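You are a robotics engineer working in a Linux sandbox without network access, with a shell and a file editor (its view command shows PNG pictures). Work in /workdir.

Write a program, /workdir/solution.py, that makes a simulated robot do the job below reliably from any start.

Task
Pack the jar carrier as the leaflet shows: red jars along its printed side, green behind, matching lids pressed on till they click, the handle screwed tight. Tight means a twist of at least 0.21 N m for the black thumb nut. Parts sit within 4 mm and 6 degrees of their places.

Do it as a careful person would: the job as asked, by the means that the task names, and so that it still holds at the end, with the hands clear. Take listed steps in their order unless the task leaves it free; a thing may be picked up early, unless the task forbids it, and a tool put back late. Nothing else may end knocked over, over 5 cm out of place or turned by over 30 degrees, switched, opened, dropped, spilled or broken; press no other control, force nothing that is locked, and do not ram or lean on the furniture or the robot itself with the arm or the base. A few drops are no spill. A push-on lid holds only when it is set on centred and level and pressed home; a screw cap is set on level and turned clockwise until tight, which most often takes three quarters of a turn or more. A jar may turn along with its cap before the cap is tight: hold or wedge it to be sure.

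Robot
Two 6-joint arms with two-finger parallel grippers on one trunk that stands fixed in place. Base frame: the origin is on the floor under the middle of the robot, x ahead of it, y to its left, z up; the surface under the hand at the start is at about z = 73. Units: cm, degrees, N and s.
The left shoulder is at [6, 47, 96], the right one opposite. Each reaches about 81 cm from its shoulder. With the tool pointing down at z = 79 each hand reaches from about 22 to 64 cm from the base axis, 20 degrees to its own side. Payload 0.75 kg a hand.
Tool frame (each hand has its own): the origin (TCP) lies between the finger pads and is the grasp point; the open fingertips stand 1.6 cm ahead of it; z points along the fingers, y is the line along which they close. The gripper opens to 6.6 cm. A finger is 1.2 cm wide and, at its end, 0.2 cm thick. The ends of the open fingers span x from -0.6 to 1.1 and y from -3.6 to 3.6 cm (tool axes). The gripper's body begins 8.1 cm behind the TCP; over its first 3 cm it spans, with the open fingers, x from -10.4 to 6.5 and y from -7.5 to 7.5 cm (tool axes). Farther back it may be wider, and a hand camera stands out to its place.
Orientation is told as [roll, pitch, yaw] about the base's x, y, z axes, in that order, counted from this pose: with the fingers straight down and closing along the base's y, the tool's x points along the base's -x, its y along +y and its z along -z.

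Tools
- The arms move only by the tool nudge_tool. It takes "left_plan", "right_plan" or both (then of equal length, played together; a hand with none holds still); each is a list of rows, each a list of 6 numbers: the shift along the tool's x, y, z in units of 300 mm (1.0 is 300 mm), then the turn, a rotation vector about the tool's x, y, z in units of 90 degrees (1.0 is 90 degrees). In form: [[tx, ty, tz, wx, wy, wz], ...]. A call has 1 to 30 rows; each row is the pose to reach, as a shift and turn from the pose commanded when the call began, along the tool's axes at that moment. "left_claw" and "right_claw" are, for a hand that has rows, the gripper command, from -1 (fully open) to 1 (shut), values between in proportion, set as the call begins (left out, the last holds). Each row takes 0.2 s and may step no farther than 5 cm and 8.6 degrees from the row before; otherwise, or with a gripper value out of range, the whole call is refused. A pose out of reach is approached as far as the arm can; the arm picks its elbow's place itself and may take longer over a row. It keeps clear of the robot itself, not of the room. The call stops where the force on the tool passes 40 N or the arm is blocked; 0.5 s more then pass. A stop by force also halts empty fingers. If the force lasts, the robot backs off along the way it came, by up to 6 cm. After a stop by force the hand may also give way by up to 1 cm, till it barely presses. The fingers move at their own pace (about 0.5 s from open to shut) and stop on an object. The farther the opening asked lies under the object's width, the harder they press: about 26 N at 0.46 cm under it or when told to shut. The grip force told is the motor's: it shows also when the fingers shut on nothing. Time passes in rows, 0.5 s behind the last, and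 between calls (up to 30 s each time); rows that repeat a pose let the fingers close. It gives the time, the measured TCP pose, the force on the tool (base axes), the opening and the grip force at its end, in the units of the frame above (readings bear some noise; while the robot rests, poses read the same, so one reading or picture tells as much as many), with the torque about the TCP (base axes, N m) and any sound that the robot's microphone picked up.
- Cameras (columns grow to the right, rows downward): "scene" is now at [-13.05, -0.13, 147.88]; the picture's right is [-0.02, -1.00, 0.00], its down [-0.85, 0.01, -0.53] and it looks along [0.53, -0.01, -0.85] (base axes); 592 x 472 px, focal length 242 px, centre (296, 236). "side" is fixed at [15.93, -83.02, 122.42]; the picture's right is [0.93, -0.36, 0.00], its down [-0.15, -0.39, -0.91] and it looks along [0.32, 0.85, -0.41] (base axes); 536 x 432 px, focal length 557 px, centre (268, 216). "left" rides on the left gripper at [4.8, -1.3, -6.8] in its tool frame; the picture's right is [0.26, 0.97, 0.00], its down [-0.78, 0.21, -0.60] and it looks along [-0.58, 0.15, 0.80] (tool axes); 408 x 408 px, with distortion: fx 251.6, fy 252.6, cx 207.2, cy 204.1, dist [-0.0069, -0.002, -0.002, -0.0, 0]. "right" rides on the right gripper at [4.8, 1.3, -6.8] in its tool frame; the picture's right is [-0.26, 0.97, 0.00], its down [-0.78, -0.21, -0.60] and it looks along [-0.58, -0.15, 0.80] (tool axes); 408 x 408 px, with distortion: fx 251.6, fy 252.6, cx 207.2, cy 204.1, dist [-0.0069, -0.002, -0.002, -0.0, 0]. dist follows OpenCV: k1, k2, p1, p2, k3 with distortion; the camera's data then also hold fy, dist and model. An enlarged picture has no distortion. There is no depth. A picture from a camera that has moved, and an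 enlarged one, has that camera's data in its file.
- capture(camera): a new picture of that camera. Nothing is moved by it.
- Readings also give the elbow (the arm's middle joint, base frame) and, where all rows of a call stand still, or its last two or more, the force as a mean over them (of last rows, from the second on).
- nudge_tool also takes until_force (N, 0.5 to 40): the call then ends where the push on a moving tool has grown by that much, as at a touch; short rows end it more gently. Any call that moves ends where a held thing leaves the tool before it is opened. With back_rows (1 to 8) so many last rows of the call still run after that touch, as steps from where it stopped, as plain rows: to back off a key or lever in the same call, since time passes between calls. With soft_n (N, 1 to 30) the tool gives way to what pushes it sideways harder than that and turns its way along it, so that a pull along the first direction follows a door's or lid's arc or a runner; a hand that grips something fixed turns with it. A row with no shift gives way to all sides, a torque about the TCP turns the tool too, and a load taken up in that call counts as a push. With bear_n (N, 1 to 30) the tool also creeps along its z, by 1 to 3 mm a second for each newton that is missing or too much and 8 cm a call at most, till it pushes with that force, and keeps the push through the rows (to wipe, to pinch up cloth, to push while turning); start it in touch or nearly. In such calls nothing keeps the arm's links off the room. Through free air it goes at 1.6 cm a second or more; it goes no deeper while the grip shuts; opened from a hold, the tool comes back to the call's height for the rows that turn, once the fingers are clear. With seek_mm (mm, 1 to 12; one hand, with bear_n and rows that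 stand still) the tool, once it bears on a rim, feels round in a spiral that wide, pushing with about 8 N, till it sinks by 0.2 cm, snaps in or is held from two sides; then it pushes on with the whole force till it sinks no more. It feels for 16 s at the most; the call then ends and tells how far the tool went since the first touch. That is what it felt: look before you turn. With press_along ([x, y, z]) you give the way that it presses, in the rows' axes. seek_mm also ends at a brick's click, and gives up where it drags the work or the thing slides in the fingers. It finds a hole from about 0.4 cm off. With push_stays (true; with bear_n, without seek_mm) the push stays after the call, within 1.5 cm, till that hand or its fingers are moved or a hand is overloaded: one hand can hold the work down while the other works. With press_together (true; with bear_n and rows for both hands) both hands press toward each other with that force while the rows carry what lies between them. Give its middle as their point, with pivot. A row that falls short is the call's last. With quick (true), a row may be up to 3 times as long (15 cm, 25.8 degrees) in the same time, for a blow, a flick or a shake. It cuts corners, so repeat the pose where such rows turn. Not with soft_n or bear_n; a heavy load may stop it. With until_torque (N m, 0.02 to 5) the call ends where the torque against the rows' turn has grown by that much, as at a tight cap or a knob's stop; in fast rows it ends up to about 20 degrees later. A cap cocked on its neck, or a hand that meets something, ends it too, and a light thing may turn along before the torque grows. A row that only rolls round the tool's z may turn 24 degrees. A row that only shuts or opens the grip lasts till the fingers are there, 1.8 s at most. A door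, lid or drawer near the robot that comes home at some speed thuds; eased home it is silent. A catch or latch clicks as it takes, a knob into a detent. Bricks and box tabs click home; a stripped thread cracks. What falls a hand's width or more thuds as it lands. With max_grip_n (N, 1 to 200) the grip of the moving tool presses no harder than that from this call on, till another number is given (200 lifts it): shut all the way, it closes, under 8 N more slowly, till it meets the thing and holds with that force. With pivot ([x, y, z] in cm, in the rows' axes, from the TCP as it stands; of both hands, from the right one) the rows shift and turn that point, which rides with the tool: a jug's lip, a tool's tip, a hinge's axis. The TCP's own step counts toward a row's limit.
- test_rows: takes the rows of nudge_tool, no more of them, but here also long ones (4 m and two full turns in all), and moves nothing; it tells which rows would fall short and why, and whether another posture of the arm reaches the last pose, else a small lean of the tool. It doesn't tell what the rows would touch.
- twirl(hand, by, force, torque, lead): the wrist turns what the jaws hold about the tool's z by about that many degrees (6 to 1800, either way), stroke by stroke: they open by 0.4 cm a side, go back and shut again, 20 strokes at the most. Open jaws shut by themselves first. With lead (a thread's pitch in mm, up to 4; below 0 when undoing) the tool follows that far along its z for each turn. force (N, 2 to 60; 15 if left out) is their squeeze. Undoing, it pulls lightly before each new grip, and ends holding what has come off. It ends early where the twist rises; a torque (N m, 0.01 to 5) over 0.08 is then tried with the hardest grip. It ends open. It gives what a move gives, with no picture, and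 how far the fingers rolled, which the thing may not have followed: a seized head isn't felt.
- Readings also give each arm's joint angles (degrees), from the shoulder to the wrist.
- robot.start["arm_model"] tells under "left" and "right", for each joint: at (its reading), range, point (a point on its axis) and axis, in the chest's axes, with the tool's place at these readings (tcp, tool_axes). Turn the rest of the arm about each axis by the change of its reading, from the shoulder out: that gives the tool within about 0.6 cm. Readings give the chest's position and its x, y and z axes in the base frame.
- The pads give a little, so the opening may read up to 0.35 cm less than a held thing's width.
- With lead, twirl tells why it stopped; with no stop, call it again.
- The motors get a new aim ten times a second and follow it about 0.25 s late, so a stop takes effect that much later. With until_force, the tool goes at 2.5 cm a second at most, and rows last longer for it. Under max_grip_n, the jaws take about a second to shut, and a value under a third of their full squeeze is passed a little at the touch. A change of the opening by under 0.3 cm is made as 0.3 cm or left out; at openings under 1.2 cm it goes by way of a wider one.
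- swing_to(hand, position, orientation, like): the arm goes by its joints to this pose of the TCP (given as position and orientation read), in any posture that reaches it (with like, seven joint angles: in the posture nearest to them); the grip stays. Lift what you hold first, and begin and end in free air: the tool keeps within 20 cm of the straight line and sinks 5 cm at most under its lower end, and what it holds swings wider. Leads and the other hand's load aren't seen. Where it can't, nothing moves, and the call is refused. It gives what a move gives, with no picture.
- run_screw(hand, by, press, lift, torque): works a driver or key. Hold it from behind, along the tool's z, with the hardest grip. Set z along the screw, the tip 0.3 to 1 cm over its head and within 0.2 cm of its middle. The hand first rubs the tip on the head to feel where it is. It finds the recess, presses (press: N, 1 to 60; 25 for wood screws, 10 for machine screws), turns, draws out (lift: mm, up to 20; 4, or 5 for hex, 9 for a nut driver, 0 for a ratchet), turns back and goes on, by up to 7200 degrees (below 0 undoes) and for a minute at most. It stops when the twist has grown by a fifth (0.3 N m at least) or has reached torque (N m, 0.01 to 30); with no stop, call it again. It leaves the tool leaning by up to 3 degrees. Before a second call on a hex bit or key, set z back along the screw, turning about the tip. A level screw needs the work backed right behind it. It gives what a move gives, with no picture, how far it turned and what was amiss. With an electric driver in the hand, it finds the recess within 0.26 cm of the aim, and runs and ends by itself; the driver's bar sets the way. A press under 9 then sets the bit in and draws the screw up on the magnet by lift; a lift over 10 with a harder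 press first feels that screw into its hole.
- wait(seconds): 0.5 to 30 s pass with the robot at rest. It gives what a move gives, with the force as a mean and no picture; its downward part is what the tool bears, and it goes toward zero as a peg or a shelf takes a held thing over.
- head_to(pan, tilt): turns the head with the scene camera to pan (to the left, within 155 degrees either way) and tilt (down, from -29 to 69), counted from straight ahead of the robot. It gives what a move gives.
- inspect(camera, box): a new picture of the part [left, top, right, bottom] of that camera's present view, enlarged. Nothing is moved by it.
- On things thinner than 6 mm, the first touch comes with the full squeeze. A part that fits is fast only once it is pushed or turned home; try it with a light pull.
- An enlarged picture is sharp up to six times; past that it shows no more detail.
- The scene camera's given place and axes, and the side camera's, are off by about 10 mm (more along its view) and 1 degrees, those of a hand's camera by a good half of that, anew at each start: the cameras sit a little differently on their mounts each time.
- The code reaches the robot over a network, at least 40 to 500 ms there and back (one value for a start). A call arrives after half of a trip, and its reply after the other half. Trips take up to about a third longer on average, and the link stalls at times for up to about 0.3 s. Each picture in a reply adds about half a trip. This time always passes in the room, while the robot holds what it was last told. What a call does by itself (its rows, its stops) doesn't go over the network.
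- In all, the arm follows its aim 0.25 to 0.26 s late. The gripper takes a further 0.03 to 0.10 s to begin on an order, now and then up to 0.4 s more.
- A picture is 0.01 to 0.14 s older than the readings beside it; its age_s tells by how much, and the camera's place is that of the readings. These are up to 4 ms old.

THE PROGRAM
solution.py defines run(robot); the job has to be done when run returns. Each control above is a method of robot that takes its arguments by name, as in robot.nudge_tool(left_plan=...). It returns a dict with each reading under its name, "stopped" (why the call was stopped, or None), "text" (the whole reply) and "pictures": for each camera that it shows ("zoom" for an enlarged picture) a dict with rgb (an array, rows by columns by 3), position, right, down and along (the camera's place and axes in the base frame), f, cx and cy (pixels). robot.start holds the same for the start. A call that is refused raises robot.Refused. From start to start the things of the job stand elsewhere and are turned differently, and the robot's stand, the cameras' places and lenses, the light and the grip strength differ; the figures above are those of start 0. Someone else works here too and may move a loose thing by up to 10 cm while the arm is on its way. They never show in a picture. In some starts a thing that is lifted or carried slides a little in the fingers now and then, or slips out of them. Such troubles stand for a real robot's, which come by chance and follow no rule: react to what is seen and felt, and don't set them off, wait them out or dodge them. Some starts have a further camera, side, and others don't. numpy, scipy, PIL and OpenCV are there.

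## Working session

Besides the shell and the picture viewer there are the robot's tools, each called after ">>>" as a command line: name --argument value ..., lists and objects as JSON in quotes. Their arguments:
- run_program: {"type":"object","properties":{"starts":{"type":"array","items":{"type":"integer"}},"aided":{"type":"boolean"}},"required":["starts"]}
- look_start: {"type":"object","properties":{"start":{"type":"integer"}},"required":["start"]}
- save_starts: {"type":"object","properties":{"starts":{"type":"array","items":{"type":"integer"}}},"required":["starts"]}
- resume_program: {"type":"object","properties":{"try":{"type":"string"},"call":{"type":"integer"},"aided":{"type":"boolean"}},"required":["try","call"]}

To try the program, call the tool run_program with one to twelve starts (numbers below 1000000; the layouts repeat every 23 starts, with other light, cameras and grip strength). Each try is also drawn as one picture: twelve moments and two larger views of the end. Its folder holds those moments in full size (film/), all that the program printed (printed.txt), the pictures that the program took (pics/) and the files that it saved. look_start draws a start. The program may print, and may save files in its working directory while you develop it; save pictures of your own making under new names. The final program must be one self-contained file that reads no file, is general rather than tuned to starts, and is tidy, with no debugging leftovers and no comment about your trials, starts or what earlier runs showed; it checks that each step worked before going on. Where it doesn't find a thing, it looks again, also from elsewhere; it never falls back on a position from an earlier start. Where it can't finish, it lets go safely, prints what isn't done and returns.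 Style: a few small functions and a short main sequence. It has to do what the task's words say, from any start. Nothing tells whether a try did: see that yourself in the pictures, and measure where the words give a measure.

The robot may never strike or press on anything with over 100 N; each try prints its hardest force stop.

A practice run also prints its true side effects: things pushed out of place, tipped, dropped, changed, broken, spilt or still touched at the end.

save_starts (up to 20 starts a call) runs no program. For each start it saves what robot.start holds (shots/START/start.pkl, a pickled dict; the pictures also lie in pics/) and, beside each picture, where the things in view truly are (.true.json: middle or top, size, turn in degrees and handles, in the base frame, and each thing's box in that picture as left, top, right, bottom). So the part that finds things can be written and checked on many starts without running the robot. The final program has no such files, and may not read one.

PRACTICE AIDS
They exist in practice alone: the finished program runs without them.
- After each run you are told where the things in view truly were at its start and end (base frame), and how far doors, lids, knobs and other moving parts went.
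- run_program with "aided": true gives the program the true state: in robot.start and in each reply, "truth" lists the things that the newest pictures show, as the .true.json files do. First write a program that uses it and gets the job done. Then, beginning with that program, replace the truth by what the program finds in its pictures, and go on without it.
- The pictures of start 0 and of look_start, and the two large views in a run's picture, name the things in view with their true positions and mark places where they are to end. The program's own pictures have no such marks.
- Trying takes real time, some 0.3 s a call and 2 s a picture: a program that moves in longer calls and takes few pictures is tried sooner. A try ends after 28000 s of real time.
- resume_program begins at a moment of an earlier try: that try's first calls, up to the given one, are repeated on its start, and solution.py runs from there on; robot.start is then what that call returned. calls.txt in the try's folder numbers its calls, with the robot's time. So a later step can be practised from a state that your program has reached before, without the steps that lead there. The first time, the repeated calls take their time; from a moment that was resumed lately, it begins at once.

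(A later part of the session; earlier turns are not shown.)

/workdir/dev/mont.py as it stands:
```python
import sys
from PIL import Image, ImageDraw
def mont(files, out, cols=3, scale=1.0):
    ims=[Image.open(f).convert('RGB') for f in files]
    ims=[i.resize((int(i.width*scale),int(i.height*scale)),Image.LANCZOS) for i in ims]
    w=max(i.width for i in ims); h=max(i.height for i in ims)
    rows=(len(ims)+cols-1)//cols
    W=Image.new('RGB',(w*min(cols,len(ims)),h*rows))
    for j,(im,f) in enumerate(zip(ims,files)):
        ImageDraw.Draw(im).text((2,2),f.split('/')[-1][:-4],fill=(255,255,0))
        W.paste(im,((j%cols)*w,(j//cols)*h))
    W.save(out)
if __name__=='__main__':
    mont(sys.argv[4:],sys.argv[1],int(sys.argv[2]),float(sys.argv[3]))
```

```bash
cd /workdir && sed -n 639,664p runs/036_start21/log.txt | cut -c1-215; python3 dev/mont.py /tmp/m.png 3 0.6 runs/036_start21/o253_scene.jpg runs/036_start21/o254_right.jpg runs/036_start21/o261_right.jpg
```

```text
 509  876.9 PICK red lid right at [ 53.74 -24.38] cost 1.8 lean 0 tcp [0.15 0.   1.85]
 510  884.3  move r [2, 8, 3] to [ 53.87 -24.3   78.02] lean 0 err [ 0.52 -0.59  0.09] 0.9 dq [-0.72  0.09 -0.38 -0.26 -0.1   0.15] F [1.0, 0.3, 1.2] w 6.58
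 511  884.3   look#234 scene mean 0.95 n7 red lid 1.00 d[-0.01 -0.    0.  ] 
 512  884.3   look#235 right mean 0.95 n2  
 513  887.1  move r [2, 3] to [ 53.87 -24.32  76.42] lean 0 err [-0.18  0.07 -0.23] 0.6 dq [ 0.11  0.35 -0.21  0.14  0.39  0.12] F [-1.4, -0.5, 1.3] w 6.58
 514  887.1   look#236 right mean 0.93 n2 red lid 0.96 d[-0.01 -0.01  0.  ] 
 515  889.4  move r [2, 2] to [ 53.86 -24.33  76.42] lean 0 err [-0.12  0.17  0.12] 0.6 dq [ 0.23 -0.56  0.86 -0.01 -0.82  0.05] F [0.6, 1.6, 1.7] w 6.58
 516  889.4   look#237 right mean 0.89 n2 red lid 0.87 d[ 0.01 -0.03  0.  ] 
 517  891.2  move r [1, 2] to [ 53.87 -24.35  76.42] lean 0 err [0.17 0.29 0.22] 0.6 dq [ 0.17  0.   -0.47  0.11  0.01 -0.19] F [-1.8, -0.6, 2.1] w 6.58
 518  891.2   look#238 right mean 0.94 n2 red lid 0.97 d[ 0.03 -0.01  0.01] 
 519  893.1  move r [1, 2] to [ 53.89 -24.35  76.42] lean 0 err [-0.05  0.17  0.12] 0.2 dq [ 0.21 -0.07 -0.12 -0.07  0.2   0.43] F [1.1, -0.4, 1.3] w 6.58
 520  893.1   look#239 right mean 0.93 n2 red lid 0.91 d[-0.02  0.02  0.01] 
 521  895.1  move r [1, 3] to [ 53.88 -24.34  74.87] lean 0 err [-0.04 -0.08 -0.12] 0.2 dq [-0.1  -0.    0.26  0.12 -0.26 -0.01] F [1.0, 0.6, 1.7] w 6.58
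 522  896.5  grip r (0,) w 5.12 f 32.4 F [-1.9, -1.0, 2.2]
 522  896.5 BRING red jar [0.   0.   5.75]
 523  899.1    TEXT nudge_tool heard: thud | stopped in row 9 (right hand): the held thing left the tool; the commanded pose is now the measured one
 523  899.1 PRINT Looking again: stopped in row 9 (right hand): the held thing left the tool; the commanded pose is now the measured one
 523  899.1 CLEAR_HANDS
 524  900.5  grip r (1.0,) w 0.99 f 0.0 F [-1.6, 0.0, -0.2]
 525  902.0  move r [4] to [ 53.57 -24.71  95.27] lean 1 err [-0.16  0.01 -0.48] 0.3 dq [ 0.04 -0.02  0.96  0.09 -0.61  0.07] F [-0.9, 0.6, -1.2] w 0.99
 526  904.5  move r [7] to [ 30. -38. 100.] lean 40 err [ 0.26 -0.19  1.06] 1.4 dq [-0.36 -0.49 -1.75 -0.64  1.37  0.1 ] F [2.2, 0.5, 1.0] w 0.99
 527  905.4 FIND_THINGS
 530  905.4   look#240 scene mean 0.95 n19 green jar 0.86 d[-0.    0.03  0.  ]; red jar 0.90 d[0.02 0.03 0.  ]; green jar 0.97 d[0. 0. 0.] 
 530  905.4   look#241 scene mean 0.95 n20 green jar 0.86 d[-0.  0.  0.]; red jar 0.90 d[-0.  0.  0.]; green jar 0.97 d[-0. -0.  0.] 
 530  905.4 SURVEY lacking []
 530  905.4 PICK red lid right at [ 53.55 -32.66] cost 1.8 lean 0 tcp [0.15 0.   1.85]
```

View /tmp/m.png

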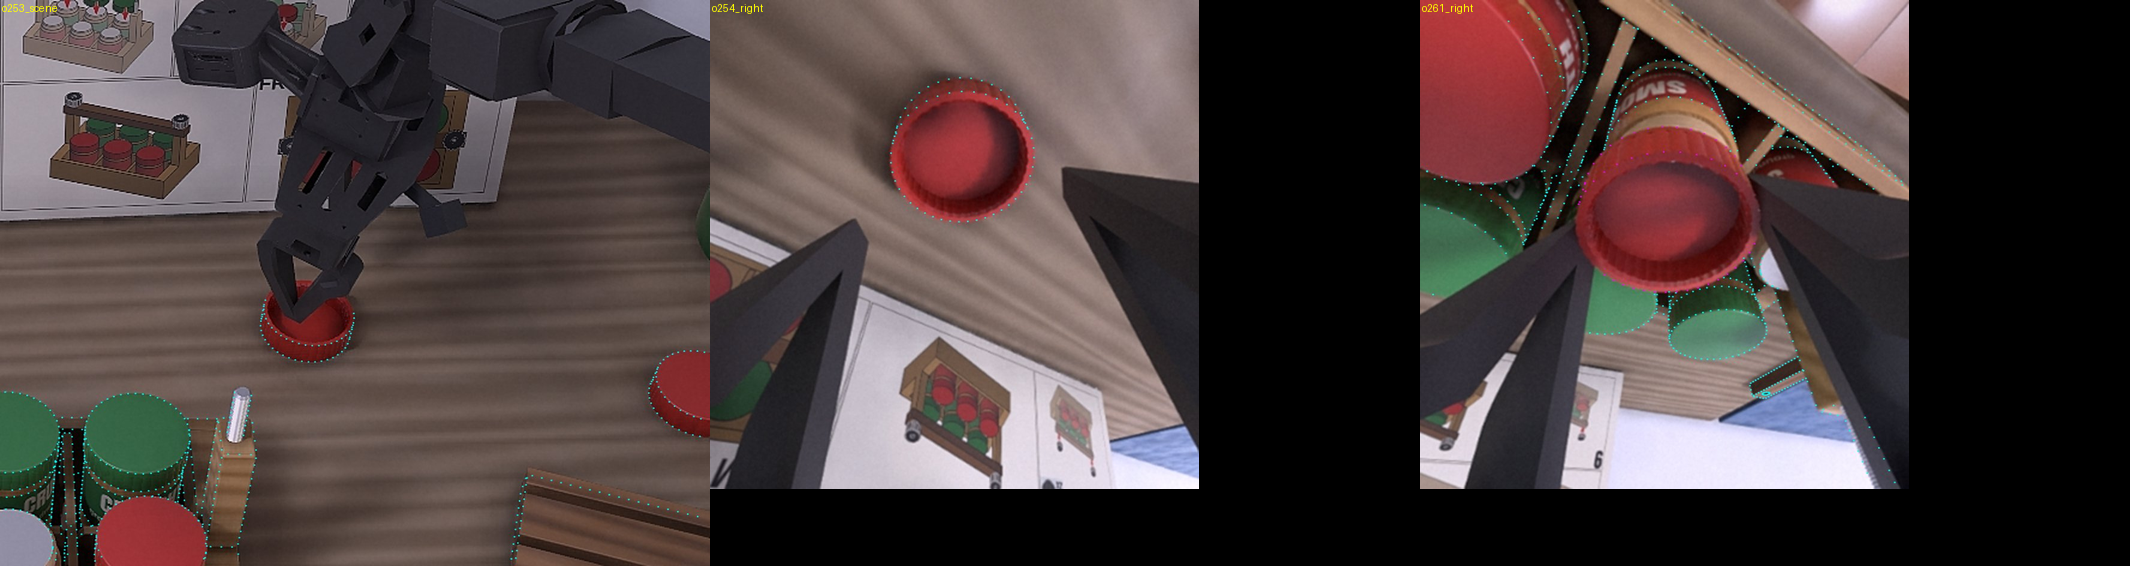

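```bash
cd /workdir && for f in runs/02[5-9]_*/log.txt runs/03[016]_*/log.txt; do awk -v f=$f '/ PICK /{k=$4" "$5} /PRINT.*(left the tool|slipped out)/{print k}' $f; done | sed 's/red \|green //; s/ left\| right//' | sort | uniq -c; ls -d runs/02[5-9]_* runs/03[016]_* | wc -l; cat src/e_planning.py
```

```text
      1 handle
     16 jar
      2 lid
      1 nut
60

# ---------------------------------------------------------------- planning

REACH, NEAR, NEVER = 59.6, 2.0, 1e3
LOW_ELBOW = UPPER_ARM * turn("z", 10.3)[:2, 0]
WIDTHS = {"jar": 5.0, "lid": 5.2, "nut": 2.94, "handle": 2.2, "long divider": 0.5, "short divider": 0.5}
LIFTS = {"carrier": 3.0, "long divider": 12.0, "short divider": 5.5, "jar": 6.0, "lid": 3.0, "handle": 4.5, "nut": 3.0}
LEAN_GAINS = {"long divider": 4.7, "short divider": 6.0, "jar": 9.0, "lid": 8.0, "handle": 6.0, "nut": 0.0}
CRAMPED_GAINS = {"jar": -0.5, "lid": 4.0}
LEANS = (0, 8, 15, 21, 27, 33, 38, 43, 48)
SIDE_LEANS = (42, 48, 54, 65, 78, 90, 105, 120, 132)
Grasp = namedtuple("Grasp", "tool width cost")
Plan = namedtuple("Plan", "cost hand grasp source goal")
NO_PLAN = Plan(NEVER, None, None, None, None)


def best(plans):
    return min(plans, key=lambda plan: plan.cost, default=NO_PLAN)


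class Step(namedtuple("Step", "kind colour place hand")):
    """A thing's place in the carrier, and the hand that usually brings it."""

    def __str__(self):
        return f"{self.colour} {self.kind}".strip()


STEPS = ([Step("long divider", "", shift(0, 0, FLOOR), "right")]
         + [Step("short divider", "", standing(0, y, 90, FLOOR), "right") for y in (CELL_X, -CELL_X)]
         + [Step(kind, colour, shift(x, y, z), hand)
            for kind, z, hand in (("jar", FLOOR, "left"), ("lid", FLOOR + LID_SEAT, "right"))
            for colour, x in (("green", CELL_X), ("red", -CELL_X)) for y in (-CELL_Y, 0, CELL_Y)]
         + [Step("handle", "", shift(0, 0, POST_TOP), "left")]
         + [Step("nut", "", shift(0, STUD_Y * side, HANDLE_TOP), hand) for hand, side in SIDE.items()])
SHORTS = (1, 2)
STAGES = (range(0, 3), range(3, 9), range(9, 15), range(15, 16), range(16, 18))


def pinch(x, y, low, heading, lean):
    """The tool's pose with its fingertips about (x, y), reaching down to `low`, and leaning toward the heading."""
    height = low + 0.6 * np.cos(np.radians(lean)) + 0.48 * abs(np.sin(np.radians(lean)))
    return standing(x, y, heading, height) @ turn("y", -lean) @ DOWN @ shift(-PAD_X, 0, 0.6 - TIP)


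@functools.cache
def grasps(kind, style=""):
    """The ways to hold a thing, in its own frame. The style may ask for an "upright" tool, for one to "drag"
    a lid or the toppled handle with, or for one that comes from the "side" of a jar."""
    rest = SHAPES[kind].on_side if (kind, style) == ("handle", "drag") else np.eye(4)
    if style == "side":
        return [Grasp(pinch(0.4 * way, 0, 3.6, 0, way * lean), WIDTHS[kind], 0) for way in (-1, 1) for lean in SIDE_LEANS]
    if toppled(rest):
        spots = [(0.8, y, 2.35, heading, 6.6, 0.1 * abs(y)) for y in (-6, -3, 0, 3) for heading in (0, 180)]
        spots += [(0.8 + x, y, 2.35, heading, 6.6, 1.5) for x in (-3.4, 3.4) for y in (-4, 0, 4) for heading in (-90, 90)]
    elif style == "drag":
        spots = [(-1.0, y, SHAPES[kind].height, 0, 6.6, 0) for y in (-4.2, 4.2)]
    elif kind == "carrier":
        spots = [(-6.75, y, 2.7, heading, 0.8, 0.1 * abs(y)) for y in (-7, -5, -2, 0, 2, 5, 7) for heading in (-90, 90)]
        spots += [(x, y, 2.7, 0, 1.8, 1.5) for x in (-5.2, -4) for y in (-STUD_Y, STUD_Y)]
        spots += [(0, y, 8.0, heading, 2.2, 2.5) for y in (-STUD_Y, STUD_Y) for heading in (-90, 90)]
    elif SHAPES[kind].round:
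        lows = {"jar": (4.0, 4.4), "lid": (0.25,), "nut": (0.55,)}[kind]
        spots = [(-PAD_X * (kind == "nut"), 0, low, 0, WIDTHS[kind], 2.0 * (low - lows[0])) for low in lows]
    else:
        offsets = {"handle": range(-4, 3), "long divider": range(-3, 4), "short divider": (-4.5, -3.7, -3, -2, -1.2)}
        spots = [(0, y, 0.25 if kind == "handle" else 1.8, 90, WIDTHS[kind], 0.08 * y * y) for y in offsets[kind]]
    return [Grasp(inv(rest) @ pinch(x, y, low, heading, lean), width, cost + lean / 25 + (lean / 35) ** 4)
            for x, y, low, heading, width, cost in spots for lean in ((0,) if style == "upright" else LEANS)]


def stances(kind, pose):
    """The poses in which a thing looks just the same."""
    step = 360 if kind == "carrier" else 15 if SHAPES[kind].round else 180
    return np.array([pose @ turn("z", angle) for angle in range(0, 360, step)])


@functools.cache
def gripper_points(hand, width):
    """Points on the gripper, and the room that each of them needs."""
    hulls = gripper_hulls(hand, width)
    fingers = np.vstack([np.vstack([corners, skin(corners, 0.45)]) for corners in hulls[:2]])
    body = np.vstack([np.vstack([corners, skin(corners, 1.1)]) for corners in hulls[2:]])
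    return np.vstack([fingers, body]), np.r_[np.full(len(fingers), 0.08), np.full(len(body), 0.4)]


def gaps_to(bodies, points, needs=0.0):
    """For each body and each row of points, the least gap between them, up to NEAR."""
    gaps, needs = np.full((len(bodies), len(points)), NEAR), np.broadcast_to(needs, points.shape[:2])
    rows, columns = np.nonzero(points[..., 2] < TABLE + STUD_TOP + 2 * NEAR)
    points, needs = points[rows, columns], needs[rows, columns]
    for gap, (shape, pose) in zip(gaps, bodies):
        corners = apply(pose, shape.corners)
        low, high = corners.min(0) - NEAR - 0.4, corners.max(0) + NEAR + 0.4
        near = np.flatnonzero(points[:, 2] < high[2])
        near = near[(np.abs(2 * points[near] - low - high) < high - low)[:, :2].all(1)]
        local, measure = apply(inv(pose), points[near]), Solid.distances if toppled(pose) else Solid.gaps
        np.minimum.at(gap, rows[near], np.min([measure(solid, local) for solid in shape.solids], 0).clip(0) - needs[near])
    return gaps


@functools.cache
def gripper_solids(hand, width):
    return [Solid(corners) for corners in gripper_hulls(hand, width)]


def gripper_gaps(bodies, hand, width, tools):
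    """For each body and each tool pose, the room to spare between the two. The studs are too thin to be
    met by the gripper's points, so they are tested against its solids."""
    points, needs = gripper_points(hand, round(width, 1))
    gaps = gaps_to(bodies, apply(tools, points), needs)
    for gap, (shape, pose) in zip(gaps, bodies):
        if shape is SHAPES["carrier"]:
            studs = apply(inv(tools) @ pose, STUD_AXES)
            for solid in gripper_solids(hand, round(width, 1)):
                np.minimum(gap, solid.distances(studs).min(1) - STUD_RADIUS - 0.3, out=gap)
    return gaps


@contextlib.contextmanager
def supposing(thing, pose, gone=()):
    """For a while, the thing is believed to have this pose and the others to be gone."""
    base = thing.base
    thing.base = thing.local @ inv(thing.pose) @ pose @ inv(thing.local) @ base
    for other in gone:
        other.lost = True
    try:
        yield
    finally:
        thing.base = base
        for other in gone:
            other.lost = False


def heading_of(hand, tool):
    """The direction of the arm, and how far the gripper is turned from it."""
    wrist = wrist_reach(hand, tool)
    arm = np.degrees(np.arctan2(wrist[..., 1], wrist[..., 0]))
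    return arm, (np.degrees(np.arctan2(-tool[..., 0, 1], tool[..., 1, 1])) - arm + 180) % 360 - 180


def overreach(hand, tool):
    """How far the wrist lies beyond its reach, measured level. The elbow can't sink as low as the shoulder."""
    wrist = wrist_reach(hand, tool)
    stretched = np.sqrt((REACH ** 2 - wrist[..., 2] ** 2).clip(0))
    bent = LOW_ELBOW[0] + np.sqrt((FOREARM ** 2 - (wrist[..., 2] - LOW_ELBOW[1]).clip(None, 0) ** 2).clip(0))
    return norm(wrist[..., :2], axis=-1) - np.minimum(stretched, bent)


def within_reach(hand, tool):
    """The same pose, drawn level toward the shoulder if it is out of reach."""
    outward = wrist_reach(hand, tool)[:2]
    return shift(*(-max(0.0, overreach(hand, tool)) * outward / norm(outward))) @ tool


def eased(hand, tool):
    """The same pose, stood up about the TCP as far as it takes to keep the wrist from locking."""
    x, y, _ = wrist_reach(hand, tool)
    tips = twists_from(np.radians(np.arange(0, 40, 2))[:, None] * (0, 0, 0, -y, x, 0) / np.hypot(x, y))
    tools = frame(tool[:3, 3]) @ tips @ frame(rotation=tool[:3, :3])
    return tools[wrist_ease(hand, tools).clip(None, -2).argmax()]


def raised(pose, z):
    return shift(0, 0, z - pose[2, 3]) @ pose


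def sweep(hand, start, end, step):
    """Poses after `start` up to `end`, about `step` cm apart, with the wrist on a straight line."""
    headings = [sum(heading_of(hand, pose)) for pose in (start, end)]
    first, last = (turn("z", -heading) @ frame(rotation=pose[:3, :3]) for heading, pose in zip(headings, (start, end)))
    bend = untwist(inv(first) @ last)
    count = int(max(norm(end[:3, 3] - start[:3, 3]) / step, abs(headings[1] - headings[0]) / (2.2 * step),
                    np.degrees(norm(bend)) / (2 * step))) + 1
    poses = []
    for share in np.arange(1, count + 1) / count:
        wrist = shoulder(hand) + (1 - share) * wrist_reach(hand, start) + share * wrist_reach(hand, end)
        heading = (1 - share) * headings[0] + share * headings[1]
        poses.append(frame(wrist) @ turn("z", heading) @ first @ twist(share * bend) @ shift(0, 0, WRIST))
    return poses


class Planner:
    """Chooses grasps, paths and places from what the world is believed to be."""

    def __init__(self, world):
        self.world = world

    def costs(self, hand, tools, widths, bodies, lift, slack):
        """How awkward each tool pose is, if it is to be left straight upward by `lift`."""
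        beyond = np.maximum(overreach(hand, tools), overreach(hand, shift(0, 0, lift) @ tools))
        twisted, ease = np.abs(heading_of(hand, tools)[1]), wrist_ease(hand, tools)
        askew = np.abs(tools[:, 2, 1])
        costs = ramp(beyond, -3.1, 0) ** 2 + (twisted / 110) ** 2 + 2 * ramp(-ease, -10, 0) + 12 * askew ** 2
        costs[(beyond > slack) | (twisted > 140) | (ease < -15 * slack) | (askew > 0.55) | (tools[:, 2, 2] > -0.5)] = NEVER
        for width in set(widths[costs < NEVER]):
            rows = np.flatnonzero((costs < NEVER) & (widths == width))
            points, needs = gripper_points(hand, round(width, 1))
            points = apply(tools[rows], points)
            height = points[..., 2] - TABLE
            gaps = np.vstack([gripper_gaps(bodies, hand, width, tools[rows]),
                              (height[:, needs > 0.1].min(1) - 0.5).clip(None, NEAR)])
            foreign = (1.5 - self.world.ground_at(points)).clip(0, 4) * ramp(-height, -22, -6) * (self.world.inboard(points) > 2)
            costs[rows] += np.where(gaps < -slack, NEVER, 0.8 / (gaps.clip(0) + 0.15) - 0.8 / (NEAR + 0.15)).sum(0)
            costs[rows] += foreign.max(1) + 3 * (2.5 - self.world.before_leaflet(points).min(1)).clip(0, 4)
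        return costs

    def stance_costs(self, hand, thing, pose, options, room, slack=0.0):
        """For each grasp, the cost of the best stance of the thing at this pose, and that stance."""
        poses = stances(thing.kind, pose)
        tools = np.vstack([poses @ grasp.tool for grasp in options])
        widths = np.repeat([min(6.6, grasp.width + room) for grasp in options], len(poses))
        with supposing(thing, pose):
            bodies = self.world.bodies(thing if thing.shape.round else None)
        lift = LIFTS[thing.kind] if self.in_carrier(pose) else min(3.0, LIFTS[thing.kind])
        costs = self.costs(hand, tools, widths, bodies, lift, slack).reshape(len(options), -1)
        return costs.min(1), poses[costs.argmin(1)]

    def as_held(self, thing, goal):
        """The cost of the best stance at the goal for a thing that a hand holds, and that stance."""
        grasp = Grasp(inv(thing.local), thing.holder.width + 0.15, 0)
        (cost,), (pose,) = self.stance_costs(thing.holder.name, thing, goal, [grasp], 0.8, slack=0.3)
        return cost, pose

    def in_carrier(self, pose):
        return (np.abs(apply(inv(self.world.carrier.pose), pose[:3, 3])[:2]) < (7.15, 11.45)).all()

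    def ends(self, thing, pose, room, style=""):
        return {hand: self.stance_costs(hand, thing, pose, grasps(thing.kind, style), room) for hand in SIDE}

    def join(self, thing, sources, goals, style=""):
        """The best plan between a source and a goal, both as `ends` gives them."""
        options = grasps(thing.kind, style)
        return best(Plan(grasp.cost + sources[hand][0][k] + goals[hand][0][k], hand, grasp, sources[hand][1][k],
                         goals[hand][1][k]) for hand in sources for k, grasp in enumerate(options))

    def direct(self, thing, goal):
        style = "upright" if thing.kind == "nut" and self.in_carrier(goal) else ""
        return self.join(thing, self.ends(thing, thing.pose, 1.4, style), self.ends(thing, goal, 0.8, style), style)

    def grip_cost(self, thing, pose):
        return min(costs.min() for costs, _ in self.ends(thing, pose, 1.4).values())

    def drag_plan(self, thing):
        """The best plan to draw a fingertip along on a thing, which brings a lid nearer and rolls the handle off its edge."""
        if toppled(thing.pose):
            goals = [thing.pose @ shift(0, 0, way) for way in (-2.6, 2.6)]
        else:
            goals = [shift(*offset) @ thing.pose for radius in (3, 5) for offset in ring(radius, 0, 12)[:, :3]]
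        plans, sources = [], self.ends(thing, thing.pose, 0, "drag")
        for goal in goals:
            after = goal @ inv(thing.rest)
            plan = self.join(thing, sources, self.ends(thing, goal, 0, "drag"), "drag")
            plans.append(plan._replace(cost=plan.cost + 2 * self.grip_cost(thing, after) + self.crowding(thing, after)))
        return best(plans)

    def crowding(self, thing, pose):
        """What it costs that a thing at this pose comes near to others or to the end of the bare table."""
        points = apply(pose, thing.shape.skin)
        gap = gaps_to(self.world.bodies(thing), points[None]).min()
        return 8 * ramp(-gap, -1.2, 0) + NEVER * (gap < 0.1) + np.clip(2 - self.world.ground_at(points), 0, 4).mean()

    def righting(self, jar):
        """The best plan to stand a toppled jar up, or else to lay it down where that can be done."""
        plans, sources = [], self.ends(jar, jar.pose, 1.4, "side")
        hand = min(SIDE, key=lambda name: sources[name][0].min())
        for spot in self.free_spots(jar, hand, hand, [], 8):
            upright = self.ends(jar, spot, 1.4, "side")
            plans.append(self.join(jar, sources, upright, "side"))
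            for pose in spot @ twists(0, 0, 0, 0, 0, range(0, 360, 45)) @ shift(-JAR_TOP / 2) @ jar.rest:
                lying = self.ends(jar, pose, 1.4, "side")
                plan, rest = self.join(jar, sources, lying, "side"), self.join(jar, lying, upright, "side")
                plans.append(plan._replace(cost=plan.cost + rest.cost + self.crowding(jar, pose) + 5))
        return best(plans)

    def free_spots(self, thing, first, then, reserved, count=12):
        """Roomy spots on the bare table to which one hand can bring a thing for another, the best first."""
        spots = GROUND.reshape(-1, 3)
        spots = spots[np.abs(spots[:, 1]) < 40]
        spots = spots[np.minimum(self.world.ground_at(spots), self.world.inboard(spots) + 1) > thing.shape.radius + 1.5]
        discs = (np.vstack([ring(radius, 0.5, 12)[:, :3], (0, 0, 0.5)]) for radius in thing.shape.radius + np.array([0, 2]))
        near, far = (gaps_to(self.world.bodies(thing) + reserved, spots[:, None] + disc) for disc in discs)
        easy = {first: max(56, norm(thing.pose[:2, 3] - shoulder(first)[:2]) - 3), OTHER[first]: 56, then: 56}
        beyond = {hand: norm(spots[:, :2] - shoulder(hand)[:2], axis=1) - easy[hand] for hand in SIDE}
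        costs = (NEVER * (near.min(0) < 0.8) + (2 * NEAR - near - far).sum(0) + 0.04 * norm(spots - thing.pose[:3, 3], axis=1)
                 + sum(0.05 * beyond[hand].clip(0) ** 2 if hand in (first, then) else 0.2 * (8 - beyond[hand]).clip(0) for hand in SIDE))
        chosen = []
        while len(chosen) < count and costs.min() < NEVER:
            chosen.append(spots[costs.argmin()])
            costs[norm(spots - chosen[-1], axis=1) < 3.5] = NEVER
        return [frame(spot) for spot in chosen]

    def via_table(self, thing, goal, hand, reserved=()):
        """The best plan to set a thing down where that hand can take it on, to `goal` if one is given."""
        style, plans = "upright" * (thing.kind == "nut"), []
        sources = self.ends(thing, thing.pose, 1.4)
        goals = None if goal is None else self.ends(thing, goal, 0.8, style)
        first = min(SIDE, key=lambda name: sources[name][0].min() - 6 * (name == hand))
        for spot in self.free_spots(thing, first, hand, list(reserved)):
            there = self.ends(thing, spot, 1.4)
            plan = self.join(thing, {first: sources[first]}, there)
            onward = self.ends(thing, spot, 1.4, style) if style else there
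            rest = onward[hand][0].min() if goal is None else self.join(thing, onward, goals, style).cost
            plans.append(plan._replace(cost=plan.cost + rest))
        return best(plans)

    def reaches(self, thing, hand):
        return self.ends(thing, thing.pose, 1.4)[hand][0].min() < 6

    def onward(self, things, goal, hand):
        """The best next move of one of the things toward a goal, as (plan, thing, whether it ends on the table)."""
        moves = [(self.direct(thing, goal), thing, False) for thing in things]
        if things and "divider" not in things[0].kind and min(plan.cost for plan, _, _ in moves) > 7:
            goals = self.ends(things[0], goal, 0.8, "upright" * (things[0].kind == "nut"))
            hand = min(SIDE, key=lambda name: goals[name][0].min() - 3 * (name == hand))
            thing = min(things, key=lambda thing: norm(thing.pose[:3, 3] - shoulder(hand)))
            if goals[hand][0].min() < NEVER:
                plan = self.via_table(thing, goal, hand)
                if plan.cost > 30 and not self.reaches(thing, hand):
                    plan = self.via_table(thing, None, hand)
                moves.append((plan, thing, True))
        return min(moves, key=lambda move: move[0].cost + 2 * move[2], default=(NO_PLAN, None, False))

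    def strain(self, poses, steps):
        """Roughly how hard these steps are to reach, for each pose of the carrier."""
        total = 0.0
        for step in steps:
            places, height = apply(poses, step.place[None, :3, 3])[:, 0], step.place[2, 3] + LIFTS[step.kind] + 22
            handover = 6.0 if step.kind == "jar" else 2.0
            upright, costs = np.sqrt(REACH ** 2 - (TABLE + height - shoulder("left")[2]) ** 2), []
            for hand, side in SIDE.items():
                behind_stud = step.place[0, 3] > 0 and step.place[1, 3] * side > CELL_X
                gain = (CRAMPED_GAINS if behind_stud else LEAN_GAINS)[step.kind]
                short = norm(places[:, :2] - shoulder(hand)[:2], axis=1) - upright - gain
                costs.append(ramp(short, -3, 0) ** 2 + 8 * ramp(short, -0.8, 0.2) + short.clip(0) + handover * (hand != step.hand))
            total += np.min(costs, 0)
        return total

    def slide(self, poses):
        """The carrier's poses on its way to each of these."""
        start, shares = self.world.carrier.pose, np.linspace(0.15, 1, 8)
        return np.array([[start @ twist(share * untwist(inv(start) @ pose)) for share in shares] for pose in poses])

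    def work_poses(self, steps):
        """Poses for the carrier as (cost, pose, things in the way), the best first."""
        carrier = self.world.carrier
        rim = carrier.shape.solids[0].edges[:, :3]
        rim = rim[rim[:, 2] > FLOOR - 0.01][::3]
        poses = twists(np.arange(40, 53), np.arange(-8, 22), TABLE, 0, 0, yaw_of(carrier.pose) + np.arange(-12, 13, 4))
        fixed = [(thing.shape, thing.pose) for thing in self.world.known("rack")]
        poses = poses[(self.world.inboard(apply(poses, rim)).min(1) > 0.5) & (gaps_to(fixed, apply(poses, rim)).min(0) > 0.5)]
        poses = poses[np.argsort(self.strain(poses, steps))[:1200]]
        loose = [thing for thing in self.world.known() if carrier not in thing.chain()]
        gaps = gaps_to([(t.shape, t.pose) for t in loose], apply(self.slide(poses), rim).reshape(len(poses), -1, 3))
        gaps += (1.0 - gaps_to([(t.shape, t.pose) for t in loose], apply(carrier.pose, rim)[None])).clip(0, 0.6)
        prices = np.array([[{"nut": 1.0, "lid": 2.0, "jar": 2.5, "handle": 8.0}.get(thing.kind, NEVER)] for thing in loose])
        moves = np.array([untwist(inv(carrier.pose) @ pose) for pose in poses])
        costs = (self.strain(poses, steps) + np.where(gaps < 0.9, prices, 0.5 * (NEAR - gaps.clip(None, NEAR))).sum(0)
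                 + 0.1 * norm(moves[:, :3], axis=1) + 6 * np.abs(moves[:, 5]))
        while costs.min() < NEVER:
            k = costs.argmin()
            yield costs[k], poses[k], [thing for thing, gap in zip(loose, gaps[:, k]) if gap < 0.9]
            costs[norm((moves - moves[k]) * (1, 1, 0, 0, 0, 12), axis=1) < 2.5] = NEVER

    def crossing(self, hand, start, end, step, points):
        """Poses from one to the other, bowed toward the robot as far as it takes to keep these points off the leaflet."""
        poses = np.array(sweep(hand, start, end, step))
        bow = np.sin(np.linspace(0, np.pi, len(poses) + 1)[1:]).clip(0) ** 0.7
        gaps = self.world.before_leaflet(apply(np.r_[[start], poses], points)).min(1)
        lack = (min(3.5, gaps[0], gaps[-1]) - gaps[1:]) / np.maximum(bow, 0.3)
        return [eased(hand, shift(-np.clip(lack.max(), 0, 15) * share) @ pose) for share, pose in zip(bow, poses[:-1])] + [end]

    def route(self, hand, start, end, width, load=None, step=3.0):
        """Legs of poses from `start` up, across and down to `end`, as low as is safe."""
        bodies, points = self.world.bodies(load), gripper_points(hand, round(width, 1))[0]
        carried = apply(load.local, load.shape.skin) if load else points[:1]
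        points, lowest = np.vstack([points, carried]), min(start[2, 3], end[2, 3])
        for z in np.r_[np.arange(lowest, TABLE + 26, 1.5), TABLE + 26]:
            first, last = (within_reach(hand, raised(pose, max(z, pose[2, 3]))) for pose in (start, end))
            across = np.array([first] + self.crossing(hand, first, last, 1.5, points))
            away = norm(across[:, None, :2, 3] - [start[:2, 3], end[:2, 3]], axis=2).min(1)
            across[:, 2, 3] -= (0.5 if load else 2.5) * ramp(away, 1, 7)
            swept = apply(across, points)
            room = np.vstack([gripper_gaps(bodies, hand, width, across), gaps_to(bodies, apply(across, carried)),
                              swept[..., 2].min(1) - TABLE]).min(0)
            foreign = (self.world.ground_at(swept) < 0) & (swept[..., 2] < TABLE + 12) & (self.world.inboard(swept) > 2)
            if (room >= 0.9 + 0.9 * ramp(away, 0, 6)).all() and not foreign[away > 6].any():
                break
        legs = (sweep(hand, start, first, step), self.crossing(hand, first, last, step, points), sweep(hand, last, end, step))
        return [leg for leg, origin in zip(legs, (start, first, last)) if norm(leg[-1] - origin) > 0.05]
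```

```bash
cd /workdir && cat src/a_geometry.py; sed -n '/^class View/,$p' src/c_vision.py
```

```text
"""Packs the jar carrier as its leaflet shows. Lengths are in cm, angles in degrees."""
import contextlib
import functools
import itertools
import re
from collections import namedtuple

import cv2
import numpy as np
from scipy.spatial import ConvexHull
from scipy.spatial.transform import Rotation

TABLE = 73.0
SIDE = {"left": 1, "right": -1}
OTHER = {"left": "right", "right": "left"}
inv = np.linalg.inv
norm = np.linalg.norm


class Trouble(Exception):
    """Something did not go as planned."""


# ---------------------------------------------------------------- frames

def frame(position=(0, 0, 0), rotation=np.eye(3)):
    pose = np.eye(4)
    pose[:3, 3], pose[:3, :3] = position, rotation
    return pose


def shift(x=0.0, y=0.0, z=0.0):
    return frame((x, y, z))


def turn(axis, angle):
    i, j = {"x": (1, 2), "y": (2, 0), "z": (0, 1)}[axis]
    c, s = np.cos(np.radians(angle)), np.sin(np.radians(angle))
    pose = np.eye(4)
    pose[[i, i, j, j], [i, j, i, j]] = c, -s, s, c
    return pose


def standing(x, y, yaw=0.0, z=TABLE):
    return shift(x, y, z) @ turn("z", yaw)


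def yaw_of(pose):
    return np.degrees(np.arctan2(pose[1, 0], pose[0, 0]))


def tilt_of(pose):
    return np.degrees(np.arccos(np.clip(pose[2, 2], -1, 1)))


def toppled(pose):
    return tilt_of(pose) > 50


def twist(vector):
    """The pose for a shift and a rotation vector in radians."""
    return frame(vector[:3], cv2.Rodrigues(np.asarray(vector[3:], float))[0])


def untwist(pose):
    return np.r_[pose[:3, 3], Rotation.from_matrix(pose[:3, :3]).as_rotvec()]


def adjoint(pose):
    """Carries a small twist from the axes of `pose` into those of its parent."""
    rotation, matrix = pose[:3, :3], np.zeros((6, 6))
    matrix[:3, :3] = matrix[3:, 3:] = rotation
    matrix[:3, 3:] = np.cross(pose[:3, 3], rotation.T).T
    return matrix


def apply(pose, points):
    """Moves points by one pose, or by each of a stack of poses."""
    moved = np.asarray(points) @ np.swapaxes(pose[..., :3, :3], -1, -2)
    return moved + (pose[:3, 3] if pose.ndim == 2 else pose[..., None, :3, 3])


def spread(cm, degrees):
    """The covariance of a small twist with these deviations along and about the axes."""
    return np.diag(np.r_[np.broadcast_to(cm, 3), np.radians(np.broadcast_to(degrees, 3))] ** 2)


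# ---------------------------------------------------------------- arm kinematics

UPPER_ARM, FOREARM, WRIST = 30.594, 30.0, 20.0
JOINT_AXES = "zyyxyx"
LINKS = (0, UPPER_ARM, FOREARM, 0, 0, WRIST)
DOWN = turn("y", 180)


def shoulder(hand):
    return np.array([6.0, 47.0 * SIDE[hand], 96.0])


def tool_at(position, orientation):
    return frame(position, Rotation.from_euler("xyz", orientation, degrees=True).as_matrix()) @ DOWN


def joint_frames(hand, joints):
    """The frame of each joint, and last that of the tool."""
    pose, frames = frame(shoulder(hand)), []
    for axis, angle, link in zip(JOINT_AXES, joints, LINKS):
        frames.append(pose @ turn(axis, angle))
        pose = frames[-1] @ shift(link)
    return frames + [pose @ turn("y", 90)]


def wrist_reach(hand, tool):
    """From the shoulder to the wrist's centre, for one tool pose or a stack of them."""
    return tool[..., :3, 3] - WRIST * tool[..., :3, 2] - shoulder(hand)


def joints_for(hand, tool):
    """The joint angles for one tool pose or a stack of them."""
    x, y, z = wrist_reach(hand, tool).T
    length, swing = norm([x, y, z], axis=0), np.arctan2(y, x)
    elbow = np.arccos(np.clip((length ** 2 - UPPER_ARM ** 2 - FOREARM ** 2) / (2 * UPPER_ARM * FOREARM), -1, 1))
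    lift = np.arcsin(z / length) + np.arctan2(FOREARM * np.sin(elbow), UPPER_ARM + FOREARM * np.cos(elbow))
    forearm = Rotation.from_euler("ZY", np.transpose([swing, elbow - lift]))
    wrist = forearm.inv() * Rotation.from_matrix((tool @ turn("y", -90))[..., :3, :3])
    return np.degrees(np.concatenate([np.transpose([swing, -lift, elbow]), wrist.as_euler("XYX")], -1))


def wrist_ease(hand, tool):
    """By how many degrees the wrist stays clear of its joints' ends and of lying straight, where it locks."""
    swivel, bend, roll = np.abs(joints_for(hand, tool)[..., 3:]).T
    return np.min([(120 - swivel) / 2, bend - 14, 120 - bend, 165 - roll], 0)
class View:
    """An undistorted picture. `free` is false where the robot or the picture's border is in the way."""

    def __init__(self, picture, camera):
        self.camera, self.f, self.rgb = camera, picture["f"], picture["rgb"]
        self.centre = np.array([picture["cx"], picture["cy"]]) - 0.5
        if "dist" in picture:
            lens, ideal = (np.array([[self.f, 0, self.centre[0]], [0, fy, self.centre[1]], [0, 0, 1]])
                           for fy in (picture["fy"], self.f))
            maps = cv2.initUndistortRectifyMap(lens, np.array(picture["dist"]), None, ideal,
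                                               self.rgb.shape[1::-1], cv2.CV_32FC1)
            self.rgb = cv2.remap(self.rgb, *maps, cv2.INTER_CUBIC, borderMode=cv2.BORDER_REPLICATE)
        self.image = np.log(cv2.GaussianBlur(self.rgb.astype(np.float32), (0, 0), 0.6) + 25)
        self.free = np.pad(np.ones(np.subtract(self.rgb.shape[:2], 8), bool), 4)
        self.ridges, self.paints = None, None

    def pixels(self, seen):
        """Projects points that are given in the camera's frame."""
        return self.f * seen[..., :2] / np.maximum(seen[..., 2:], 0.01) + self.centre

    def project(self, points):
        return self.pixels(apply(inv(self.camera.pose), points))

    def at(self, layer, pixels):
        index = np.rint(pixels).astype(int)
        return layer[index[..., 1].clip(0, layer.shape[0] - 1), index[..., 0].clip(0, layer.shape[1] - 1)]

    def cover(self, hulls, margin):
        """A mask of the convex hulls of these sets of corners, widened by so many cm."""
        mask = np.zeros(self.free.shape, np.uint8)
        for seen in (apply(inv(self.camera.pose), corners) for corners in hulls):
            if seen[:, 2].min() > 1:
                outline = cv2.convexHull(self.pixels(seen).astype(np.int32))
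                cv2.fillConvexPoly(mask, outline, 1)
                cv2.polylines(mask, [outline], True, 1, int(2 * margin * self.f / seen[:, 2].max()) + 1)
        return mask > 0

    def trace(self, relative, edges):
        """Edge points in the camera's frame, and the edges' normals in the picture."""
        seen = apply(relative, edges[:, :3])
        along = edges[:, 3:6] @ np.swapaxes(relative[..., :3, :3], -1, -2)
        tangent = along[..., :2] * seen[..., 2:] - seen[..., :2] * along[..., 2:]
        return seen, tangent[..., ::-1] * (-1, 1) / (norm(tangent, axis=-1, keepdims=True) + 1e-9)

    def nearest_edges(self, pixels, normals, window):
        """How far along each normal the picture shows an edge, and how clearly (0 to 1)."""
        across, along = np.arange(-window - 1.5, window + 1.51, 0.5), np.linspace(-2.5, 2.5, 5)
        strip = (pixels[:, None, None] + normals[:, None, None] * across[:, None, None]
                 + (normals[:, ::-1] * (1, -1))[:, None, None] * along[:, None]).astype(np.float32)
        profile = cv2.remap(self.image, strip.reshape(len(pixels), -1, 2), None, cv2.INTER_LINEAR,
                            borderMode=cv2.BORDER_REPLICATE).reshape(len(pixels), len(across), 5, 3).mean(2)
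        slope = norm(profile[:, 2:] - profile[:, :-2], axis=2)
        before, here, after, across = slope[:, :-2], slope[:, 1:-1], slope[:, 2:], across[2:-2]
        peak = (here >= before) & (here > after) & (here > 0.025)
        merit = peak * np.minimum(here, 0.25) * np.exp(-0.85 * (across / window) ** 2)
        best = np.arange(len(pixels)), merit.argmax(1)
        fraction = (before - after)[best] / np.minimum((before - 2 * here + after)[best], -1e-6)
        return across[best[1]] + 0.25 * fraction.clip(-1, 1), peak[best] * np.minimum(here[best] / 0.08, 1)

    def edge_scores(self, relatives, edges, count=120):
        """How well the edges meet the picture's, for each of many poses in the camera's frame."""
        if self.ridges is None:
            dx, dy = (cv2.Sobel(self.image, cv2.CV_32F, *order) / 8 for order in ((1, 0), (0, 1)))
            total = np.sqrt((dx ** 2 + dy ** 2).sum(2)) + 1e-4
            slopes = (norm(dx * np.cos(a) + dy * np.sin(a), axis=2) for a in np.arange(12) * np.pi / 12)
            layers = ((np.tanh(slope / 0.1) * (slope / total) ** 8).astype(np.float32) for slope in slopes)
            self.ridges = np.dstack([(cv2.GaussianBlur(layer, (0, 0), 2) - cv2.GaussianBlur(layer, (0, 0), 6))
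                                     * self.free for layer in layers])
        edges, scores = thinned(edges, count), []
        for chunk in np.array_split(relatives, len(relatives) // 1500 + 1):
            seen, normals = self.trace(chunk, edges)
            index = np.rint(self.pixels(seen)).astype(int).clip(0, np.subtract(self.free.shape[::-1], 1))
            slant = np.rint(np.arctan2(normals[..., 1], normals[..., 0]) * 12 / np.pi).astype(int) % 12
            scores.append(self.ridges[index[..., 1], index[..., 0], slant].mean(1))
        return np.concatenate(scores)

    def learn_paints(self, bare):
        """Grades every pixel by its colour against the table's, which shows at the pixels `bare`."""
        light = np.log(cv2.GaussianBlur(self.rgb.astype(np.float32), (0, 0), 0.8) + 6)
        red, green, blue = np.moveaxis(light - np.median(self.at(light, bare), axis=0), 2, 0)
        warmth, tint = red - blue, red - green - 0.6 * (green - blue)
        paints = {"red": ramp(red - green, 0.3, 0.5), "warmth": warmth.clip(-0.45, 0.6),
                  "green": ramp(green - red, 0.35, 0.55) * ramp(green - blue, -0.3, -0.15)}
        grey = ramp(-warmth, 0.05, 0.18) * (1 - paints["green"])
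        paints.update(bright=paints["red"] + paints["green"], pale=grey * ramp(green, -0.15, 0.15),
                      black=grey * ramp(-green, -0.1, 0.15))
        paints["table"] = (ramp(-np.abs(tint), -0.16, -0.11) * ramp(-np.abs(warmth), -0.6, -0.5)
                           * (1 - ramp(-warmth, 0.1, 0.2) * ramp(green, 0.2, 0.35)))
        self.paints = paints

    def warm_rims(self, relatives, edges, gap):
        """For each pose, the share of the outline that is warmer in hue inside than outside."""
        warmth, scores = cv2.GaussianBlur(self.paints["warmth"], (0, 0), gap / 2), []
        for chunk in np.array_split(relatives, len(relatives) // 2000 + 1):
            seen, normals = self.trace(chunk, edges)
            facing = [(edges[:, k:k + 3] @ np.swapaxes(chunk[:, :3, :3], 1, 2) * seen).sum(2) < 0 for k in (6, 9)]
            outward = facing[0].astype(int) - facing[1]
            pixels, step = self.pixels(seen), gap * normals * outward[..., None]
            rise = ramp(self.at(warmth, pixels - step) - self.at(warmth, pixels + step), 0.02, 0.09)
            scores.append((rise * self.at(self.free, pixels)).sum(1) / np.abs(outward).sum(1).clip(1))
        return np.concatenate(scores)


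class Sight:
    """Edges of one body that a view should show, and how well it does."""

    def __init__(self, view, node, edges, share=1.0):
        self.view, self.node, self.edges, self.share, self.support = view, node, edges, share, 0.0

    def measure(self, pose, window):
        """The normal equations for a small twist of the body, in its own axes."""
        relative = inv(self.view.camera.pose) @ pose
        seen, normals = self.view.trace(relative, self.edges)
        offsets, clearness = self.view.nearest_edges(self.view.pixels(seen), normals, window)
        self.support = np.mean(np.minimum(2 * clearness, 1) * (np.abs(offsets) < 1.0))
        scale = self.view.f / seen[:, 2:]
        pull = np.c_[normals, -(normals * seen[:, :2]).sum(1) / seen[:, 2]] * scale @ relative[:3, :3]
        rows = np.c_[pull, np.cross(self.edges[:, :3], pull)]
        weighted = rows * (0.8 * clearness / (1 + (offsets / (0.3 * window)) ** 2))[:, None]
        return weighted.T @ rows, weighted.T @ offsets

    def refine(self, pose, doubt, windows=(5, 4, 3, 2, 2)):
        """Fits this body alone, with the camera as it is believed to be."""
        error = np.zeros(6)
        for window in windows:
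            matrix, vector = self.measure(pose @ twist(error), window)
            error = np.linalg.solve(np.eye(6) + doubt @ matrix, doubt @ (vector + matrix @ error))
        self.measure(pose @ twist(error), 2)
        return pose @ twist(error)


MODEL_DOUBT = spread(0.015, 0.1)


def fit_sights(belief, sights, prior, windows):
    """Moves the belief's mean to fit all sights at once. Gives the covariance that results."""
    size = len(prior)
    for window in windows:
        total, pull = np.zeros((size, size)), np.zeros(size)
        for sight in sights:
            matrix, vector = sight.measure(sight.node.pose, window)
            moves = sight.node.relative_jacobian(sight.view.camera)
            soften = moves.T @ inv(np.eye(6) + matrix @ MODEL_DOUBT)
            total += soften @ matrix @ moves
            pull += soften @ vector
        cov = np.linalg.solve(np.eye(size) + belief.cov @ total, belief.cov)
        belief.mean = prior + cov @ (pull + total @ (belief.mean - prior))
    return (cov + cov.T) / 2


def steer(node, other, change):
    """Changes the belief's mean as little as may be, so that `node` makes this twist against `other`."""
    moves = node.relative_jacobian(other)
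    gain = node.belief.cov @ moves.T
    node.belief.mean = node.belief.mean + gain @ np.linalg.solve(moves @ gain + spread(0.02, 0.02), change)


def steps(reach, step):
    count = int(reach / step + 0.5)
    return np.arange(-count, count + 1) * step


def twists_from(vectors):
    poses = np.tile(np.eye(4), (len(vectors), 1, 1))
    poses[:, :3, 3], poses[:, :3, :3] = vectors[:, :3], Rotation.from_rotvec(vectors[:, 3:]).as_matrix()
    return poses


def twists(*axes):
    """The poses for all combinations of values along and about the six axes (cm, degrees)."""
    grid = np.stack(np.meshgrid(*axes, indexing="ij"), -1).reshape(-1, 6)
    return twists_from(np.c_[grid[:, :3], np.radians(grid[:, 3:])])
```

```bash
cd /workdir && export OMP_NUM_THREADS=1 OPENBLAS_NUM_THREADS=1; sed -n 1,60p src/c_vision.py; ls dev; cat dev/x_topple.py; cat dev/build.sh; head -30 dev/t_plan.py
```

```text
# ---------------------------------------------------------------- what is believed about poses

class Belief:
    """One Gaussian over the small pose errors of all cameras, joints and things."""

    def __init__(self):
        self.mean, self.cov = np.zeros(0), np.zeros((0, 0))

    def new_slot(self):
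        self.mean, self.cov = np.pad(self.mean, (0, 6)), np.pad(self.cov, (0, 6))
        return slice(len(self.mean) - 6, len(self.mean))


class Node:
    """A frame that lies at `base` in its parent's frame, give or take an error that is estimated."""

    def __init__(self, belief, parent, base, doubt):
        self.belief, self.slot = belief, belief.new_slot()
        self.attach(parent, base, doubt)

    def attach(self, parent, base, doubt):
        self.parent, self.base = parent, base
        self.fade(0.0, doubt)

    def put(self, pose, doubt, parent=None):
        self.attach(parent, pose if parent is None else inv(parent.pose) @ pose, doubt)

    def fade(self, keep, doubt):
        """Keeps only that share of what is known of the error, and adds fresh doubt."""
        self.belief.mean[self.slot] *= keep
        self.belief.cov[self.slot] *= keep
        self.belief.cov[:, self.slot] *= keep
        self.belief.cov[self.slot, self.slot] += doubt

    @property
    def local(self):
        return self.base @ twist(self.belief.mean[self.slot])

    @property
    def pose(self):
        return self.local if self.parent is None else self.parent.pose @ self.local

    def chain(self):
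        return [self] if self.parent is None else self.parent.chain() + [self]

    def jacobian(self):
        matrix, pose = np.zeros((6, len(self.belief.mean))), np.eye(4)
        for node in self.chain():
            pose = pose @ node.local
            matrix[:, node.slot] = adjoint(pose)
        return matrix

    def relative_jacobian(self, other):
        """How the errors move this node against the other one, in this node's axes."""
        return adjoint(inv(self.pose)) @ (self.jacobian() - other.jacobian())


IN_HAND = spread((0.25, 0.06, 0.25), (0.8, 4, 0.8))
NUT_IN_HAND = spread((0.25, 0.06, 0.25), (0.5, 1, 0.5))
base0.py
base1.py
build.sh
calib0.py
calib1.py
errs.py
finger.py
kin0.py
layouts.py
lib.py
mont.py
par.sh
smoke.py
sub.py
t_detect.py
t_ground.py
t_hand.py
t_leaf.py
t_mount.py
t_plan.py
t_plan0.py
t_pot.py
t_room.py
t_sag.py
t_survey.py
t_upset.py
tools.py
vis0.py
x_after.py
x_inspect.py
x_nut.py
x_retrace.py
x_sysid.py
x_tilt.py
x_tilt2.py
x_topple.py
z_debug.py
def _run(robot):
    p = Packer(robot); p.first_look(); rng = np.random.default_rng(int(abs(robot.start["left_position"][0]) * 1000))
    for trial in range(2):
        jars = [j for j in p.world.known("jar") if not toppled(j.pose)]; rng.shuffle(jars)
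        try:
            for jar in jars:
                plan = p.planner.direct(jar, jar.pose)
                if plan.cost < 12: break
            arm = p.arms[plan.hand]; p.pick(arm, jar, plan)
            for _ in range(300):
                goal = shift(*rng.uniform(-3, 3, 2), 2.0) @ jar.pose @ turn("z", rng.uniform(0, 360)) @ turn("y", 40)
                tools = np.array([goal @ turn("z", a) @ inv(jar.local) for a in range(0, 360, 15)])
                tools = tools[np.abs(tools[:, 2, 1]) < 0.2]
                cost = p.planner.costs(arm.name, tools, np.full(len(tools), 6.6), p.world.bodies(jar), 3, 0)
                if len(cost) and cost.min() < 10 and gaps_to(p.world.bodies(jar), apply(goal, jar.shape.skin)[None]).min() > 0.5: break
            else: raise Trouble("no topple pose")
            p.travel(arm, tools[cost.argmin()]); arm.grip(6.6)
        except Trouble as t: dbg("INJECT", t)
        for attempt in range(4):
            try:
                p.clear_hands(); p.find_things(STEPS[3]); n = sum(toppled(t.pose) for t in p.world.known())
                print(f"trial {trial} toppled {n} lacking {p.world.lacking()}", [np.round(t.pose[:2, 3]).tolist() for t in p.world.known() if toppled(t.pose)])
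                if not n: break
                for t in 3 * p.world.known():
                    if toppled(t.pose): p.stand_up(t, True)
            except Trouble as t: print(t)
    p.clear_hands()
#!/bin/bash
# build.sh [final] | build.sh [RESUME-path step [stop [extra file]]]
cd /workdir
if [ "$1" = final ]; then cat src/[a-y]_*.py > solution.py; else
 { cat src/[a-y]_*.py; if [ -n "$1" ] && [ "$1" != - ]; then echo "RESUME=('/workdir/runs/$1/state$2.pkl',$2)"; else echo "RESUME=None"; fi; echo "STOP=${3:-99}"; cat dev/z_debug.py; [ -n "$4" ] && cat $4; } > solution.py; fi
python3 -m py_compile solution.py && wc -l solution.py
# plays the sequence with perfect execution
_a=sys.argv if 'sys' in dir() else None
src=open('dev/t_plan0.py').read(); exec(src[:src.index("if __name__")])
class FArm:
    def __init__(s,n): s.name=n; s.load=None
class Fake(Packer):
    def __init__(s,w): s.world=w; s.planner=Planner(w); s.arms={n:FArm(n) for n in SIDE}; s.out=[]
    def pick(s,arm,thing,plan): arm.load=thing; s.plan=plan
    def put_on_table(s,arm,goal): arm.load.put(goal,np.zeros((6,6))); s.out.append(f"[{arm.load.kind}>{goal[0,3]:.0f},{goal[1,3]:.0f} {desc(s.plan)}]")
    def insert(s,arm,step): arm.load.put(s.plan.goal,np.zeros((6,6)),s.seat_of(step)[0]); s.out.append(desc(s.plan).replace('.','')[0]+f"{s.plan.cost:.0f}")
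    def drag(s,lid):
        plan=s.planner.drag_plan(lid); s.out.append(f"[drag {lid.pose[:2,3].round()}>{plan.goal[:2,3].round()} {desc(plan)}]"); lid.put(plan.goal,np.zeros((6,6)))
    def centre(s,*a): pass
    def release(s,*a): pass
    def tighten(s,*a): pass
    def pull(s,pose):
        plan=s.planner.direct(s.world.carrier,pose); c=s.world.carrier; s.out.append(f"<C {c.pose[0,3]:.0f},{c.pose[1,3]:.0f},{yaw_of(c.pose):.0f}>{pose[0,3]:.0f},{pose[1,3]:.0f},{yaw_of(pose):.0f} {desc(plan)}>"); c.put(pose,np.zeros((6,6)))
for n in map(int,sys.argv[1:]):
    f=Fake(world(n)); t0=time.time()
    try:
        for number,step in enumerate(STEPS):
            if number in (0,1,3): f.draw_carrier(STEPS[number:])
            f.pack(STEPS[number:])
    except Trouble as e: f.out.append('FAIL '+str(e))
    print(n,*f.out,round(time.time()-t0),'s',flush=True)
```

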